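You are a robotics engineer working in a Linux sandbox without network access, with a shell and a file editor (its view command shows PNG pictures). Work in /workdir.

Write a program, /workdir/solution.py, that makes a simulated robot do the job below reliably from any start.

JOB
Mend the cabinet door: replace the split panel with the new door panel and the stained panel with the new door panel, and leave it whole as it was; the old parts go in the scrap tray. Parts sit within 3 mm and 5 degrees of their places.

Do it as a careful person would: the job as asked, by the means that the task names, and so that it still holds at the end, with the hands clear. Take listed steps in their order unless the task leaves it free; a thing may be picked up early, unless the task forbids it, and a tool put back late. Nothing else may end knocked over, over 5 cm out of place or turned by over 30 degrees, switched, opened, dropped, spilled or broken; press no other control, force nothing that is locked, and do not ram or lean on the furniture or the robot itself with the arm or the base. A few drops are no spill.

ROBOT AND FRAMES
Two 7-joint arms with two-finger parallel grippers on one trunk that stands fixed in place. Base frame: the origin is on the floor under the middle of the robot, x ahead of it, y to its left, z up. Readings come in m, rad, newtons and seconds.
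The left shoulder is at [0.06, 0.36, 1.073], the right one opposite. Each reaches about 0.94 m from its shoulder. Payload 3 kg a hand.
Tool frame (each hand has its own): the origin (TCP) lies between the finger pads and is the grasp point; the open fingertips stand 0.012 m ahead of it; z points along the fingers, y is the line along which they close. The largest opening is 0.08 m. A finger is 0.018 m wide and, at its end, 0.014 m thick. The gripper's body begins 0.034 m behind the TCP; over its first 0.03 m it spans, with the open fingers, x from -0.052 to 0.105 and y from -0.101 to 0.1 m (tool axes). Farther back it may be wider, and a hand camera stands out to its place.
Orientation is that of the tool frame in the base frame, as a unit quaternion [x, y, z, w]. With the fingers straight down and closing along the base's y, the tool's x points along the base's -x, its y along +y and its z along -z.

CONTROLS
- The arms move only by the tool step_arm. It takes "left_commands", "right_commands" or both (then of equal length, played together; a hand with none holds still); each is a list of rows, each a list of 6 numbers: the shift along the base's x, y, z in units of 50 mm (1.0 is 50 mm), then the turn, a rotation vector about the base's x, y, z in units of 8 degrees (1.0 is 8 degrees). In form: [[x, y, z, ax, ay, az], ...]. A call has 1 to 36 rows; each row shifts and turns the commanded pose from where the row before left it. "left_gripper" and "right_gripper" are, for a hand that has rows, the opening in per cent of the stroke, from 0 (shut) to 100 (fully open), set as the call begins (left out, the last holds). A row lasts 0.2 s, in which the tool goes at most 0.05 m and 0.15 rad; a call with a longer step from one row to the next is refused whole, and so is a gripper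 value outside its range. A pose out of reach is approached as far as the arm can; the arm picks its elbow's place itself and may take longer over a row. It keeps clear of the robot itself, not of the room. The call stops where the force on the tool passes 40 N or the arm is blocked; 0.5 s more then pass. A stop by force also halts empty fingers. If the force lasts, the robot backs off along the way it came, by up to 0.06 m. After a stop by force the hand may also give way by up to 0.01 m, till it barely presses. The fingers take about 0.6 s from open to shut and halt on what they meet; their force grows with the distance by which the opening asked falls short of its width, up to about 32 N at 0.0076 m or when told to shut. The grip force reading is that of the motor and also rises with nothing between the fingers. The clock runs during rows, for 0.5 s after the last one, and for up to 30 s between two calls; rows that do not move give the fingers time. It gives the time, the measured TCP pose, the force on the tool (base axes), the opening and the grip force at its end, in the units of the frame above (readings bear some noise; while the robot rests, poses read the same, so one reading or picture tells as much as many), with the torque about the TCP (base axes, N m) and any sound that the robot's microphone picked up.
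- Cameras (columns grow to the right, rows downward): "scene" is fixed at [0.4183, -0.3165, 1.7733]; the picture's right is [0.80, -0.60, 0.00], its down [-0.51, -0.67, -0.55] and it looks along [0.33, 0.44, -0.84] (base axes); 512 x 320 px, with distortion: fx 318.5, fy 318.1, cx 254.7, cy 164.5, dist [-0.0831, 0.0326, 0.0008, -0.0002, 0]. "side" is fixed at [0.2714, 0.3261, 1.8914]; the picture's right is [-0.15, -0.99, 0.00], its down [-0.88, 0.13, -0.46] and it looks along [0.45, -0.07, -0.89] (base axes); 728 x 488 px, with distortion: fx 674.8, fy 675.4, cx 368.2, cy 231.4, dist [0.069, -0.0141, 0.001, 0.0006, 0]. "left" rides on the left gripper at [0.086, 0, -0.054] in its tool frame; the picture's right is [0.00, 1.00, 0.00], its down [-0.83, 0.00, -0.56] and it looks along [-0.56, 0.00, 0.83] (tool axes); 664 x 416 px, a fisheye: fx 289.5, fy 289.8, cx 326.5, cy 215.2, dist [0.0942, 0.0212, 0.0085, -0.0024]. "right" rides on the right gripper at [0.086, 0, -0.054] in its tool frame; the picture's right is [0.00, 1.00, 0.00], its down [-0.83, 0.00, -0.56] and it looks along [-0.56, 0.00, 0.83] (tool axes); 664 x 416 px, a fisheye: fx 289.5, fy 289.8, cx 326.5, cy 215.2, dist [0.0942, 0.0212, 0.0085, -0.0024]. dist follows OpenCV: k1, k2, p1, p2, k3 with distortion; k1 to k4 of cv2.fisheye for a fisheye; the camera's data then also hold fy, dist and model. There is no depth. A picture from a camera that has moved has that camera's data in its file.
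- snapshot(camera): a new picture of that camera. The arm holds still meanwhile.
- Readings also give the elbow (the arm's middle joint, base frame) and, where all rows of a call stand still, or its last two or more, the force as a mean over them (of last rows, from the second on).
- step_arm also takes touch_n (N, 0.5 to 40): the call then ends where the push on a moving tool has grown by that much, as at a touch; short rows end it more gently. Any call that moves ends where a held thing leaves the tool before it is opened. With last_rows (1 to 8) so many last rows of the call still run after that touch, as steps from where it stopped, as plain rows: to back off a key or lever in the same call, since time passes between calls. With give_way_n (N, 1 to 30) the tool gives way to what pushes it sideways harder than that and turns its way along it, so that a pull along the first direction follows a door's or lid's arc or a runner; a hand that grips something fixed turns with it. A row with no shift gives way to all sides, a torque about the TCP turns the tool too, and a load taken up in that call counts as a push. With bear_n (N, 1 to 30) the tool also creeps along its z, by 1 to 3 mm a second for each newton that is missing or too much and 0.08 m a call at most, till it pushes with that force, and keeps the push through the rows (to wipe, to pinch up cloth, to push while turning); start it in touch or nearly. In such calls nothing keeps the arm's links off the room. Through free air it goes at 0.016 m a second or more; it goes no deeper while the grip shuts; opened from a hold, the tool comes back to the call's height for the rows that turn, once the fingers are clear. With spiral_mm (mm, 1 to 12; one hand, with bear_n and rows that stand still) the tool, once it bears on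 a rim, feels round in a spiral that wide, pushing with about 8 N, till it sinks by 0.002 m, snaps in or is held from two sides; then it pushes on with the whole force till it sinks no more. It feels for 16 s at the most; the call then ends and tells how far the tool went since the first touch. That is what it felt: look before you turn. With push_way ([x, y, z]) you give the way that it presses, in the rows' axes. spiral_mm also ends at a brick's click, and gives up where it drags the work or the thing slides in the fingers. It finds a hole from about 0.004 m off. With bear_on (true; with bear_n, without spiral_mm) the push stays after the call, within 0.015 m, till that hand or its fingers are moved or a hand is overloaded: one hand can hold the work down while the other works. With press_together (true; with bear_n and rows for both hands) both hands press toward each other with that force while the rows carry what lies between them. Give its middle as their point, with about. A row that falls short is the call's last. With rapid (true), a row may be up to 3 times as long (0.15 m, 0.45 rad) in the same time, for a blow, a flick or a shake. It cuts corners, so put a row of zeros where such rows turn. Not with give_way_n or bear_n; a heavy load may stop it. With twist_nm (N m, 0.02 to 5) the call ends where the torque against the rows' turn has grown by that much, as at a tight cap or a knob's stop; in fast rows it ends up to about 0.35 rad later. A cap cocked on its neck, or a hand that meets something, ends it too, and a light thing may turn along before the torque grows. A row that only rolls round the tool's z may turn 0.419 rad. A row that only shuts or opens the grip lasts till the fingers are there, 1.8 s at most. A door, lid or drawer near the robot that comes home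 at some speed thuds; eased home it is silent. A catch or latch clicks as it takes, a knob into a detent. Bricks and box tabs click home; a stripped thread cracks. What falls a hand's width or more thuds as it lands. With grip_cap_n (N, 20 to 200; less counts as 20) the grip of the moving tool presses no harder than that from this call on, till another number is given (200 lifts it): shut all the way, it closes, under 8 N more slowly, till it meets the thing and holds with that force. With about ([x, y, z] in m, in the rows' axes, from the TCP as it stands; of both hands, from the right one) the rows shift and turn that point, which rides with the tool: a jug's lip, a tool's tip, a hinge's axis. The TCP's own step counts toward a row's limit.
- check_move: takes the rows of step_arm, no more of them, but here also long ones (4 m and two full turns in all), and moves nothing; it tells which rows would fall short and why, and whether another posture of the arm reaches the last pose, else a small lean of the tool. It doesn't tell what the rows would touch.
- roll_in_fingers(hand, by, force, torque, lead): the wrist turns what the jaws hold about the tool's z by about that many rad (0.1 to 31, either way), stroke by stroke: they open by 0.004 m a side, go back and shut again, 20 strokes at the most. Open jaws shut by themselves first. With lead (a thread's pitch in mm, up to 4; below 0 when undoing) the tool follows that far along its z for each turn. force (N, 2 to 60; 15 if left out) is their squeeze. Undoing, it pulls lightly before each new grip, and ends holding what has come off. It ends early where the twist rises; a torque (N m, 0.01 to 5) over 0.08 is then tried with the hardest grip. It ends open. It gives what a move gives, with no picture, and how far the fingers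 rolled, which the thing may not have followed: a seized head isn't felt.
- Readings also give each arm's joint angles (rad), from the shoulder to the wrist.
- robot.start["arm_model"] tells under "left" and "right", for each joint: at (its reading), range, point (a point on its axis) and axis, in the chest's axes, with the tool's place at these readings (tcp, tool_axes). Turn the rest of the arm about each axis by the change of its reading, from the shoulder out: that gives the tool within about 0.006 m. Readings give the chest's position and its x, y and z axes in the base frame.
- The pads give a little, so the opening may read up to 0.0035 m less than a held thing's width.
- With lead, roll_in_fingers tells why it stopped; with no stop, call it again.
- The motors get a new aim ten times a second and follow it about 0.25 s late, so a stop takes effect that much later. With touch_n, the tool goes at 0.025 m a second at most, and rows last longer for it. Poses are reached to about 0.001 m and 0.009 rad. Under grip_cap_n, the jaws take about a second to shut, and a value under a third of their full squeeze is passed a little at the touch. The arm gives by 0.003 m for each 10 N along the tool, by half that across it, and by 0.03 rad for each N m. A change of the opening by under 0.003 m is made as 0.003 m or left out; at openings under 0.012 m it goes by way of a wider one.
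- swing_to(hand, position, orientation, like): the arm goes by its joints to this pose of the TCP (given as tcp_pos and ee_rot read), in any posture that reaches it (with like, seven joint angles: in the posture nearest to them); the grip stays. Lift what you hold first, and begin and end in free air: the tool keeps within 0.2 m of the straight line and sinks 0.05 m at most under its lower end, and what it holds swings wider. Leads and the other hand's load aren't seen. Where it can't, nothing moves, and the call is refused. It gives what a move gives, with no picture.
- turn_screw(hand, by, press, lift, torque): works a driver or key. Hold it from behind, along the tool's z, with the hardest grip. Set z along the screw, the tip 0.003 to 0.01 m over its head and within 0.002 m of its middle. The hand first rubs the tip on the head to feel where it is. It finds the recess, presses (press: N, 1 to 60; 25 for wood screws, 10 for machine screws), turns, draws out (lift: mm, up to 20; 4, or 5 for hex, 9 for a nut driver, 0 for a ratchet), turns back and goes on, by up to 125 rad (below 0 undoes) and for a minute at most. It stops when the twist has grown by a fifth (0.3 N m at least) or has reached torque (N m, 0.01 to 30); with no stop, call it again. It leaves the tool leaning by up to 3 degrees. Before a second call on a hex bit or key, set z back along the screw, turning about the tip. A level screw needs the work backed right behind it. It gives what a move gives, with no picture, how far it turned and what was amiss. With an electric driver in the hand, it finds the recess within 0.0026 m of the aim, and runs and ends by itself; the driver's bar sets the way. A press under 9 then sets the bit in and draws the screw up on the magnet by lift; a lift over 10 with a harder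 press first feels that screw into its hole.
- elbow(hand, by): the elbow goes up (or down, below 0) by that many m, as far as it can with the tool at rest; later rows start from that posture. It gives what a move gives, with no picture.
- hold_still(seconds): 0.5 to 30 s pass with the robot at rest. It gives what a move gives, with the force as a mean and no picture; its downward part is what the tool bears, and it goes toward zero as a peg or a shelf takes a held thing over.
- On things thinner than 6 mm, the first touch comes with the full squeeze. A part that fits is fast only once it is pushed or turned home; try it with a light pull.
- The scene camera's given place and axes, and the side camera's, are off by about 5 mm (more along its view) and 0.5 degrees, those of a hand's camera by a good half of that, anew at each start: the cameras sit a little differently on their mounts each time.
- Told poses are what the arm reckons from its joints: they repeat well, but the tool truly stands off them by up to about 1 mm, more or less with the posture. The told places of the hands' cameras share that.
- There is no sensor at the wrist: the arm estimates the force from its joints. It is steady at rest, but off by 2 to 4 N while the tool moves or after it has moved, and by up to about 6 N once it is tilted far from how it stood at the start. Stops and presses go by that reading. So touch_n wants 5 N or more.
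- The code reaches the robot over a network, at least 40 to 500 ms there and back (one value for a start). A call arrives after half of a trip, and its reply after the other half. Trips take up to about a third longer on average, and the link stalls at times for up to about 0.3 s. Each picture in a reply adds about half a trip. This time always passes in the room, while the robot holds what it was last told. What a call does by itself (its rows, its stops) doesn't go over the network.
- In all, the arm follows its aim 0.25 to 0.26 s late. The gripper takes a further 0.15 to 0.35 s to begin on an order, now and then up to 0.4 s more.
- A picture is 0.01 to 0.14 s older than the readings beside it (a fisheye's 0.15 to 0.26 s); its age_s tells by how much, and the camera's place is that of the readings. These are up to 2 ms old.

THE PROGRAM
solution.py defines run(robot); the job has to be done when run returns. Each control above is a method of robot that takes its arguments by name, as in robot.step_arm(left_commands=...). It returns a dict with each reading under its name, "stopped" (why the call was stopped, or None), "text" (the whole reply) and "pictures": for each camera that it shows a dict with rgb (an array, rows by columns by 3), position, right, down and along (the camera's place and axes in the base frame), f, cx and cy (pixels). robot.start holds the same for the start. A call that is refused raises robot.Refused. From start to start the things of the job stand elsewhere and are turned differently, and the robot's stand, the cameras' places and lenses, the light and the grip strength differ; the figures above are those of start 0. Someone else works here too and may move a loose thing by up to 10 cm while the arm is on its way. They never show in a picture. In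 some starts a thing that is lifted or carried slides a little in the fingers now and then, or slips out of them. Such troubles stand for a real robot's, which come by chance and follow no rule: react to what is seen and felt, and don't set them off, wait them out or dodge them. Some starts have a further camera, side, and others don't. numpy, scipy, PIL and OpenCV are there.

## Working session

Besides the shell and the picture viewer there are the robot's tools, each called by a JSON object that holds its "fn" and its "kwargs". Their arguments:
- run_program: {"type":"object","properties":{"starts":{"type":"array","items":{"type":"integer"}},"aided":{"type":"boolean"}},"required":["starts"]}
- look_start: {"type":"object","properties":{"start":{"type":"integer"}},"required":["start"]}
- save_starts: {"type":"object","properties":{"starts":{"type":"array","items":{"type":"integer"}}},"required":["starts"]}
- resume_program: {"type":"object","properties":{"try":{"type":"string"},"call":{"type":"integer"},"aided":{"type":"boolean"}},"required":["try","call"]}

Start 0 reads:
clock: 0.0
left_tcp_pos: [0.4917, 0.4377, 1.0758]
left_ee_rot: [0.0, 1.0, 0.0, 0.0]
left_contact_force: [0.0, 0.0, 0.0]
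left_ft_torque: [0.0, 0.0, 0.0]
left_finger_gap: 0.0801
left_grasp_force: 0.1
left_joint angles: [-0.202, -0.332, 0.023, 2.414, 0.009, 1.058, -0.185]
left_elbow: [0.036, 0.3528, 1.399]
right_tcp_pos: [0.3349, -0.0266, 1.1744]
right_ee_rot: [0.0, 1.0, 0.0, -0.001]
right_contact_force: [0.0, 0.0, 0.0]
right_ft_torque: [0.0, 0.0, 0.0]
right_finger_gap: 0.0801
right_grasp_force: 0.0
right_joint angles: [0.717, -0.408, 0.138, 2.222, 0.058, 1.325, 0.831]
right_elbow: [0.0151, -0.385, 1.395]
chest position: [-0.0001, 0.0002, 1.0732]
chest axes: [[1.0, 0.0, 0.0], [0.0, 1.0, 0.0], [0.0, 0.0, 1.0]]
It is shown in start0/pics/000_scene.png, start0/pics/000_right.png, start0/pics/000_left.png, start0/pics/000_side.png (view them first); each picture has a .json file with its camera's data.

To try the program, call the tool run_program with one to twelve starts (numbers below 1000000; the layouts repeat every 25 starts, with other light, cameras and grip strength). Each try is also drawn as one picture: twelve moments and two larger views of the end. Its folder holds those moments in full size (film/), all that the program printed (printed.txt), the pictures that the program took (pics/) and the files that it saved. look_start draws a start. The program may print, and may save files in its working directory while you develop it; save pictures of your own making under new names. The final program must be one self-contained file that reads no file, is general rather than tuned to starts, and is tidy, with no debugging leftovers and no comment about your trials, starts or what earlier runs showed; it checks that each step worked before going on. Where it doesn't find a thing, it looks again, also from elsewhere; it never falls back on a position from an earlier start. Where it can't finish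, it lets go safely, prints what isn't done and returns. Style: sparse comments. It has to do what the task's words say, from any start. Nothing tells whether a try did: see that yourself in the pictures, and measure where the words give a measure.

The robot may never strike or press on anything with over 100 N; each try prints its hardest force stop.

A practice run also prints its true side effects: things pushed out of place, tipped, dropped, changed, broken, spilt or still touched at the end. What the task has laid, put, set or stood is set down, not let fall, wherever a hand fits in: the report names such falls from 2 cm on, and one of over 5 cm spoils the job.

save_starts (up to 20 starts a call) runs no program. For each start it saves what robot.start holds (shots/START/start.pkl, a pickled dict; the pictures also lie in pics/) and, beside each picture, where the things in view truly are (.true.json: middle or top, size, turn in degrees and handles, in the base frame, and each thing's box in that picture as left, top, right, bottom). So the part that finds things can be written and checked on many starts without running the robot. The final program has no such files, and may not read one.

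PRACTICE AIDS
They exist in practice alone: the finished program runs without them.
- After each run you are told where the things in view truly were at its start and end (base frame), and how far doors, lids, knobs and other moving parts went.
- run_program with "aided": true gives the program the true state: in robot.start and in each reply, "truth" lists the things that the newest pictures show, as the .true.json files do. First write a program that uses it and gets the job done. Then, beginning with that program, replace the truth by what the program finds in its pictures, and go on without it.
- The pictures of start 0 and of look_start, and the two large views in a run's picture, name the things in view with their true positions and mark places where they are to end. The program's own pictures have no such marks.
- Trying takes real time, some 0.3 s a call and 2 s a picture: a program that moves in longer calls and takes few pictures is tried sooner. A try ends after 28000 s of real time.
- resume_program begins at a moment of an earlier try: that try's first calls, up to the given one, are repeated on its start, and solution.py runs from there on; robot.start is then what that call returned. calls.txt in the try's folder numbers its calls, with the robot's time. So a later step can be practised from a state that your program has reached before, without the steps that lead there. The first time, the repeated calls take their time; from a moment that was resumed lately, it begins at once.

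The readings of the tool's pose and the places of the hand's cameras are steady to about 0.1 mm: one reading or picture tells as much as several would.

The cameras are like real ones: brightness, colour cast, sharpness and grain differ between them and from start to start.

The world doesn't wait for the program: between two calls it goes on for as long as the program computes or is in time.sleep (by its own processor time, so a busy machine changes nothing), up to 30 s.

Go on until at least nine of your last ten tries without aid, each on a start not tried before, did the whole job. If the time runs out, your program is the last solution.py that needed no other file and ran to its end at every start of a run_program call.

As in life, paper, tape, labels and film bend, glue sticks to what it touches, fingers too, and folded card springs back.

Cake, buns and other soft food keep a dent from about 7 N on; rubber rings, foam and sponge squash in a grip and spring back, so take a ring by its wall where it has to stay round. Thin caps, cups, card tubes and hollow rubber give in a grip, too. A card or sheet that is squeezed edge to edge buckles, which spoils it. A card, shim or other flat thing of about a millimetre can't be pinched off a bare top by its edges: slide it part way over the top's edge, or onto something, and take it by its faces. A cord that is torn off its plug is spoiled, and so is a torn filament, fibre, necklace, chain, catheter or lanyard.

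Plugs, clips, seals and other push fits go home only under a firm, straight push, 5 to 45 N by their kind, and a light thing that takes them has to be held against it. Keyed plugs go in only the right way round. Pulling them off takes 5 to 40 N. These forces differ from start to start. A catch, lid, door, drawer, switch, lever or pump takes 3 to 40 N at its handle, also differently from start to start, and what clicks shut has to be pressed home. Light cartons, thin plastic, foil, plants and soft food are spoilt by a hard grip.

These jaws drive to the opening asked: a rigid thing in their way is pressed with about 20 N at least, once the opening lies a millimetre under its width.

```bash
cd /workdir; ls -laR . | head -50; cat start0/pics/*.json; nproc; python3 -c "import cv2, numpy, scipy; print(cv2.__version__, numpy.__version__, scipy.__version__)"
```

```text
.:
total 16
drwxr-xr-x  4 agent agent 4096 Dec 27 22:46 .
drwxr-xr-x 22 root  root  4096 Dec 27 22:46 ..
drwxr-xr-x  2 agent agent 4096 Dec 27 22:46 pics
drwxr-xr-x  3 agent agent 4096 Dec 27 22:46 start0

./pics:
total 8
drwxr-xr-x 2 agent agent 4096 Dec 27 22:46 .
drwxr-xr-x 4 agent agent 4096 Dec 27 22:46 ..

./start0:
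total 12
drwxr-xr-x 3 agent agent 4096 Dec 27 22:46 .
drwxr-xr-x 4 agent agent 4096 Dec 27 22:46 ..
drwxr-xr-x 2 agent agent 4096 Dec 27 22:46 pics

./start0/pics:
total 1700
drwxr-xr-x 2 agent agent   4096 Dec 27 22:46 .
drwxr-xr-x 3 agent agent   4096 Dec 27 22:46 ..
-rw-r--r-- 1 agent agent    273 Jan  1  1970 000_left.json
-rw-r--r-- 1 agent agent 428756 Jan  1  1970 000_left.png
-rw-r--r-- 1 agent agent    268 Jan  1  1970 000_right.json
-rw-r--r-- 1 agent agent 469019 Jan  1  1970 000_right.png
-rw-r--r-- 1 agent agent    277 Jan  1  1970 000_scene.json
-rw-r--r-- 1 agent agent 300996 Jan  1  1970 000_scene.png
-rw-r--r-- 1 agent agent    275 Jan  1  1970 000_side.json
-rw-r--r-- 1 agent agent 510081 Jan  1  1970 000_side.png
{"position": [0.4051, 0.4376, 1.1296], "right": [0.0007, 1.0, -0.0001], "down": [0.8264, -0.0005, 0.5629], "along": [0.5629, -0.0005, -0.8264], "f": 289.5, "cx": 326.5, "cy": 215.2, "fy": 289.8, "dist": [0.0942, 0.0212, 0.0085, -0.0024], "model": "fisheye", "age_s": 0.185}{"position": [0.2488, -0.0263, 1.2287], "right": [0.0004, 1.0, -0.0006], "down": [0.8278, 0.0, 0.561], "along": [0.561, -0.0008, -0.8278], "f": 289.5, "cx": 326.5, "cy": 215.2, "fy": 289.8, "dist": [0.0942, 0.0212, 0.0085, -0.0024], "model": "fisheye", "age_s": 0.213}{"position": [0.4183, -0.3165, 1.7733], "right": [0.7966, -0.6046, 0.0], "down": [-0.5063, -0.6671, -0.5464], "along": [0.3303, 0.4353, -0.8375], "f": 318.5, "cx": 254.7, "cy": 164.5, "fy": 318.1, "dist": [-0.0831, 0.0326, 0.0008, -0.0002, 0], "model": "radial", "age_s": 0.13}{"position": [0.2714, 0.3261, 1.8914], "right": [-0.1507, -0.9886, 0.0], "down": [-0.8785, 0.1339, -0.4586], "along": [0.4534, -0.0691, -0.8886], "f": 674.8, "cx": 368.2, "cy": 231.4, "fy": 675.4, "dist": [0.069, -0.0141, 0.001, 0.0006, 0],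 "model": "radial", "age_s": 0.125}2
4.12.0 2.3.5 1.16.1
```

View /workdir/start0/pics/000_scene.png

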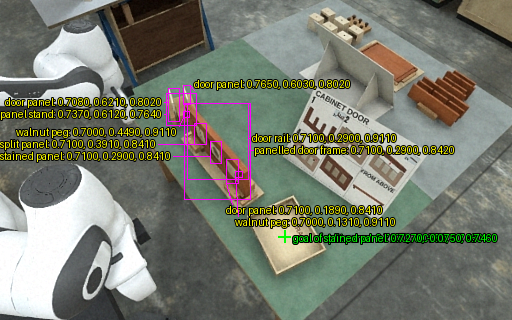

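View /workdir/start0/pics/000_side.png

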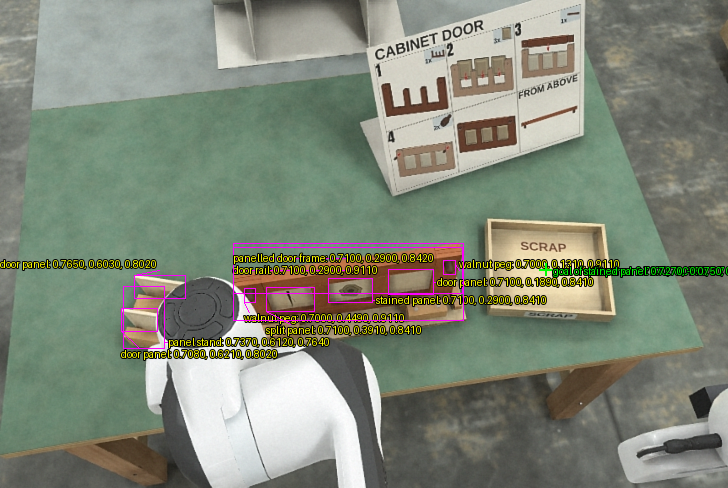

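View /workdir/start0/pics/000_left.png

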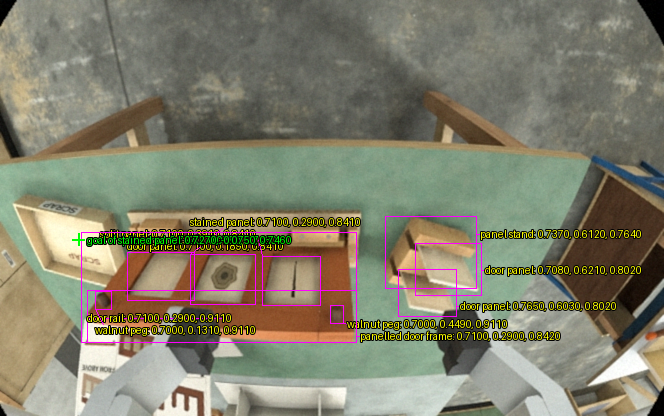

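View /workdir/start0/pics/000_right.png

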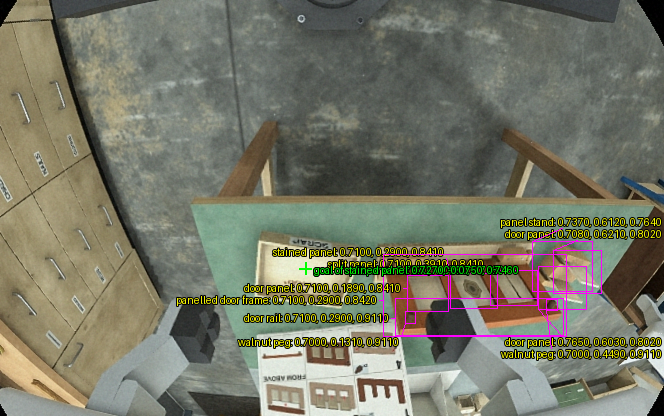

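{"fn": "save_starts", "kwargs": {"starts": [0,1,2,3,4,5,6,7,8,9,10,11,12]}}

```text
shots/0: start.pkl, pics/000_scene.true.json, pics/000_right.true.json, pics/000_left.true.json, pics/000_side.true.json
shots/1: start.pkl, pics/000_scene.true.json, pics/000_right.true.json, pics/000_left.true.json, pics/000_side.true.json
shots/2: start.pkl, pics/000_scene.true.json, pics/000_right.true.json, pics/000_left.true.json, pics/000_side.true.json
shots/3: start.pkl, pics/000_scene.true.json, pics/000_right.true.json, pics/000_left.true.json, pics/000_side.true.json
shots/4: start.pkl, pics/000_scene.true.json, pics/000_right.true.json, pics/000_left.true.json, pics/000_side.true.json
shots/5: start.pkl, pics/000_scene.true.json, pics/000_right.true.json, pics/000_left.true.json, pics/000_side.true.json
shots/6: start.pkl, pics/000_scene.true.json, pics/000_right.true.json, pics/000_left.true.json, pics/000_side.true.json
shots/7: start.pkl, pics/000_scene.true.json, pics/000_right.true.json, pics/000_left.true.json, pics/000_side.true.json
shots/8: start.pkl, pics/000_scene.true.json, pics/000_right.true.json, pics/000_left.true.json, pics/000_side.true.json
shots/9: start.pkl, pics/000_scene.true.json, pics/000_right.true.json, pics/000_left.true.json, pics/000_side.true.json
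shots/10: start.pkl, pics/000_scene.true.json, pics/000_right.true.json, pics/000_left.true.json, pics/000_side.true.json
shots/11: start.pkl, pics/000_scene.true.json, pics/000_right.true.json, pics/000_left.true.json, pics/000_side.true.json
shots/12: start.pkl, pics/000_scene.true.json, pics/000_right.true.json, pics/000_left.true.json, pics/000_side.true.json
```

```bash
cd /workdir; ls shots/0 shots/0/pics; cat shots/0/pics/000_side.true.json; echo; python3 -c "
import pickle
d=pickle.load(open('shots/0/start.pkl','rb'))
for k,v in d.items():
    if k=='pictures':
        for c,p in v.items(): print(c,{a:(b if a!='rgb' else b.shape) for a,b in p.items()})
    else: print(k,repr(v))
"
```

```text
shots/0:
pics
start.pkl

shots/0/pics:
000_left.json
000_left.png
000_left.true.json
000_right.json
000_right.png
000_right.true.json
000_scene.json
000_scene.png
000_scene.true.json
000_side.json
000_side.png
000_side.true.json
{"time_s": 0.0, "things": [{"name": "door rail", "centre": [0.71, 0.29, 0.911], "size": [0.36, 0.042, 0.021], "yaw": -90.0, "tilt": 90, "foot_top_z": [0.89, 0.932], "box": [233, 247, 462, 293]}, {"name": "door panel", "centre": [0.708, 0.621, 0.802], "size": [0.086, 0.109, 0.012], "yaw": -108.0, "tilt": 90, "foot_top_z": [0.748, 0.857], "box": [121, 308, 157, 331]}, {"name": "door panel", "centre": [0.765, 0.603, 0.802], "size": [0.086, 0.109, 0.012], "yaw": -108.0, "tilt": 90, "foot_top_z": [0.748, 0.857], "box": [134, 275, 185, 298]}, {"name": "door panel", "centre": [0.71, 0.189, 0.841], "size": [0.086, 0.109, 0.012], "yaw": -90.0, "tilt": 90, "foot_top_z": [0.787, 0.896], "box": [388, 269, 433, 294]}, {"name": "walnut peg", "centre": [0.7, 0.449, 0.911], "size": [0.016, 0.016, 0.04], "yaw": -90.0, "tilt": 90, "foot_top_z": [0.903, 0.919], "box":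 [244, 288, 255, 302]}, {"name": "walnut peg", "centre": [0.7, 0.131, 0.911], "size": [0.016, 0.016, 0.04], "yaw": -90.0, "tilt": 90, "foot_top_z": [0.903, 0.919], "box": [443, 260, 455, 274]}, {"name": "split panel", "centre": [0.71, 0.391, 0.841], "size": [0.086, 0.109, 0.012], "yaw": -90.0, "tilt": 90, "foot_top_z": [0.787, 0.896], "box": [266, 287, 314, 311]}, {"name": "stained panel", "centre": [0.71, 0.29, 0.841], "size": [0.086, 0.109, 0.012], "yaw": -90.0, "tilt": 90, "foot_top_z": [0.787, 0.896], "box": [328, 278, 372, 302]}, {"name": "scrap tray inside", "top": [0.727, -0.075, 0.746], "size": [0.2, 0.164], "yaw": -102.0}, {"name": "panelled door frame", "centre": [0.71, 0.29, 0.842], "size": [0.36, 0.18, 0.021], "yaw": -90.0, "tilt": 90, "foot_top_z": [0.752, 0.932], "box": [233, 243, 463, 320]}, {"name": "panel stand", "centre": [0.737, 0.612, 0.764], "size": [0.11, 0.11, 0.048], "yaw": -108.0, "tilt": 0, "foot_top_z": [0.74, 0.788], "box": [123, 286, 164, 348]}]}
stopped None
text 'clock: 0.0\nleft_tcp_pos: [0.4917, 0.4377, 1.0758]\nleft_ee_rot: [0.0, 1.0, 0.0, 0.0]\nleft_contact_force: [0.0, 0.0, 0.0]\nleft_ft_torque: [0.0, 0.0, 0.0]\nleft_finger_gap: 0.0801\nleft_grasp_force: 0.1\nleft_joint angles: [-0.202, -0.332, 0.023, 2.414, 0.009, 1.058, -0.185]\nleft_elbow: [0.036, 0.3528, 1.399]\nright_tcp_pos: [0.3349, -0.0266, 1.1744]\nright_ee_rot: [0.0, 1.0, 0.0, -0.001]\nright_contact_force: [0.0, 0.0, 0.0]\nright_ft_torque: [0.0, 0.0, 0.0]\nright_finger_gap: 0.0801\nright_grasp_force: 0.0\nright_joint angles: [0.717, -0.408, 0.138, 2.222, 0.058, 1.325, 0.831]\nright_elbow: [0.0151, -0.385, 1.395]\nchest position: [-0.0001, 0.0002, 1.0732]\nchest axes: [[1.0, 0.0, 0.0], [0.0, 1.0, 0.0], [0.0, 0.0, 1.0]]'
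clock 0.0
left_tcp_pos [0.4917, 0.4377, 1.0758]
left_ee_rot [0.0, 1.0, 0.0, 0.0]
left_contact_force [0.0, 0.0, 0.0]
left_ft_torque [0.0, 0.0, 0.0]
left_finger_gap 0.0801
left_grasp_force 0.1
left_joint angles [-0.202, -0.332, 0.023, 2.414, 0.009, 1.058, -0.185]
left_elbow [0.036, 0.3528, 1.399]
right_tcp_pos [0.3349, -0.0266, 1.1744]
right_ee_rot [0.0, 1.0, 0.0, -0.001]
right_contact_force [0.0, 0.0, 0.0]
right_ft_torque [0.0, 0.0, 0.0]
right_finger_gap 0.0801
right_grasp_force 0.0
right_joint angles [0.717, -0.408, 0.138, 2.222, 0.058, 1.325, 0.831]
right_elbow [0.0151, -0.385, 1.395]
chest position [-0.0001, 0.0002, 1.0732]
chest axes [[1.0, 0.0, 0.0], [0.0, 1.0, 0.0], [0.0, 0.0, 1.0]]
scene {'position': array([ 0.4183, -0.3165,  1.7733]), 'right': array([ 0.7966, -0.6046,  0.    ]), 'down': array([-0.5063, -0.6671, -0.5464]), 'along': array([ 0.3303,  0.4353, -0.8375]), 'f': 318.5, 'cx': 254.7, 'cy': 164.5, 'fy': 318.1, 'dist': array([-0.0831,  0.0326,  0.0008, -0.0002,  0.    ]), 'model': 'radial', 'age_s': 0.13, 'rgb': (320, 512, 3)}
right {'position': array([ 0.2488, -0.0263,  1.2287]), 'right': array([ 4.e-04,  1.e+00, -6.e-04]), 'down': array([0.8278, 0.    , 0.561 ]), 'along': array([ 5.610e-01, -8.000e-04, -8.278e-01]), 'f': 289.5, 'cx': 326.5, 'cy': 215.2, 'fy': 289.8, 'dist': array([ 0.0942,  0.0212,  0.0085, -0.0024]), 'model': 'fisheye', 'age_s': 0.213, 'rgb': (416, 664, 3)}
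left {'position': array([0.4051, 0.4376, 1.1296]), 'right': array([ 7.e-04,  1.e+00, -1.e-04]), 'down': array([ 8.264e-01, -5.000e-04,  5.629e-01]), 'along': array([ 5.629e-01, -5.000e-04, -8.264e-01]), 'f': 289.5, 'cx': 326.5, 'cy': 215.2, 'fy': 289.8, 'dist': array([ 0.0942,  0.0212,  0.0085, -0.0024]), 'model': 'fisheye', 'age_s': 0.185, 'rgb': (416, 664, 3)}
side {'position': array([0.2714, 0.3261, 1.8914]), 'right': array([-0.1507, -0.9886,  0.    ]), 'down': array([-0.8785,  0.1339, -0.4586]), 'along': array([ 0.4534, -0.0691, -0.8886]), 'f': 674.8, 'cx': 368.2, 'cy': 231.4, 'fy': 675.4, 'dist': array([ 0.069 , -0.0141,  0.001 ,  0.0006,  0.    ]), 'model': 'radial', 'age_s': 0.125, 'rgb': (488, 728, 3)}
arm_model {'left': {'at': [-0.20228, -0.33109, 0.02251, 2.41327, 0.0089, 1.05837, -0.185], 'range': [[-2.86234, 2.86234], [-1.72788, 1.72788], [-2.86234, 2.86234], [0.10472, 3.03687], [-2.86234, 2.86234], [-0.57596, 3.12414], [-3.64774, 2.07694]], 'point': [[0.06, 0.36, 0.0], [0.06, 0.36, 0.0], [-0.0406, 0.3394, 0.2988], [0.0362, 0.3532, 0.3257], [0.4051, 0.4216, 0.2096], [0.4051, 0.4216, 0.2096], [0.4917, 0.4378, 0.1027]], 'axis': [[0.0, 0.0, -1.0], [-0.2009, 0.9796, 0.0], [0.3184, 0.0653, -0.9457], [-0.1799, 0.9837, 0.0073], [-0.8571, -0.1604, 0.4895], [-0.1842, 0.9829, -0.0004], [-0.0009, 0.0002, 1.0]], 'slides': [False, False, False, False, False, False, False], 'tcp': [0.4918, 0.4377, 0.0027], 'tool_axes': [[-1.0, -0.0003, -0.0009], [-0.0003, 1.0, -0.0002], [0.0009, -0.0002, -1.0]]}, 'right': {'at': [0.7175, -0.40788, 0.13875, 2.22233, 0.05725, 1.32558, 0.8306], 'range': [[-2.86234, 2.86234], [-1.72788, 1.72788], [-2.86234, 2.86234], [0.10472, 3.03687], [-2.86234, 2.86234], [-0.57596, 3.12414], [-3.64774, 2.07694]], 'point': [[0.06, -0.36, 0.0], [0.06, -0.36,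 0.0], [-0.0344, -0.4424, 0.2901], [0.0146, -0.3845, 0.3225], [0.2757, -0.0914, 0.3085], [0.2757, -0.0914, 0.3085], [0.3348, -0.0265, 0.2014]], 'axis': [[0.0, 0.0, 1.0], [-0.6576, 0.7534, 0.0], [-0.2988, -0.2608, 0.918], [-0.7469, 0.6627, -0.0549], [0.6536, 0.7164, -0.2443], [-0.7387, 0.6741, 0.0006], [-0.0015, -0.0007, -1.0]], 'slides': [False, False, False, False, False, False, False], 'tcp': [0.3347, -0.0266, 0.1014], 'tool_axes': [[-1.0, -0.0005, 0.0015], [-0.0006, 1.0, -0.0007], [-0.0015, -0.0007, -1.0]]}}
```

{"fn": "save_starts", "kwargs": {"starts": [13,14,15,16,17,18,19,20,21,22,23,24]}}

```text
shots/13: start.pkl, pics/000_scene.true.json, pics/000_right.true.json, pics/000_left.true.json, pics/000_side.true.json
shots/14: start.pkl, pics/000_scene.true.json, pics/000_right.true.json, pics/000_left.true.json, pics/000_side.true.json
shots/15: start.pkl, pics/000_scene.true.json, pics/000_right.true.json, pics/000_left.true.json, pics/000_side.true.json
shots/16: start.pkl, pics/000_scene.true.json, pics/000_right.true.json, pics/000_left.true.json, pics/000_side.true.json
shots/17: start.pkl, pics/000_scene.true.json, pics/000_right.true.json, pics/000_left.true.json, pics/000_side.true.json
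shots/18: start.pkl, pics/000_scene.true.json, pics/000_right.true.json, pics/000_left.true.json, pics/000_side.true.json
shots/19: start.pkl, pics/000_scene.true.json, pics/000_right.true.json, pics/000_left.true.json, pics/000_side.true.json
shots/20: start.pkl, pics/000_scene.true.json, pics/000_right.true.json, pics/000_left.true.json, pics/000_side.true.json
shots/21: start.pkl, pics/000_scene.true.json, pics/000_right.true.json, pics/000_left.true.json, pics/000_side.true.json
shots/22: start.pkl, pics/000_scene.true.json, pics/000_right.true.json, pics/000_left.true.json, pics/000_side.true.json
shots/23: start.pkl, pics/000_scene.true.json, pics/000_right.true.json, pics/000_left.true.json, pics/000_side.true.json
shots/24: start.pkl, pics/000_scene.true.json, pics/000_right.true.json, pics/000_left.true.json, pics/000_side.true.json
```

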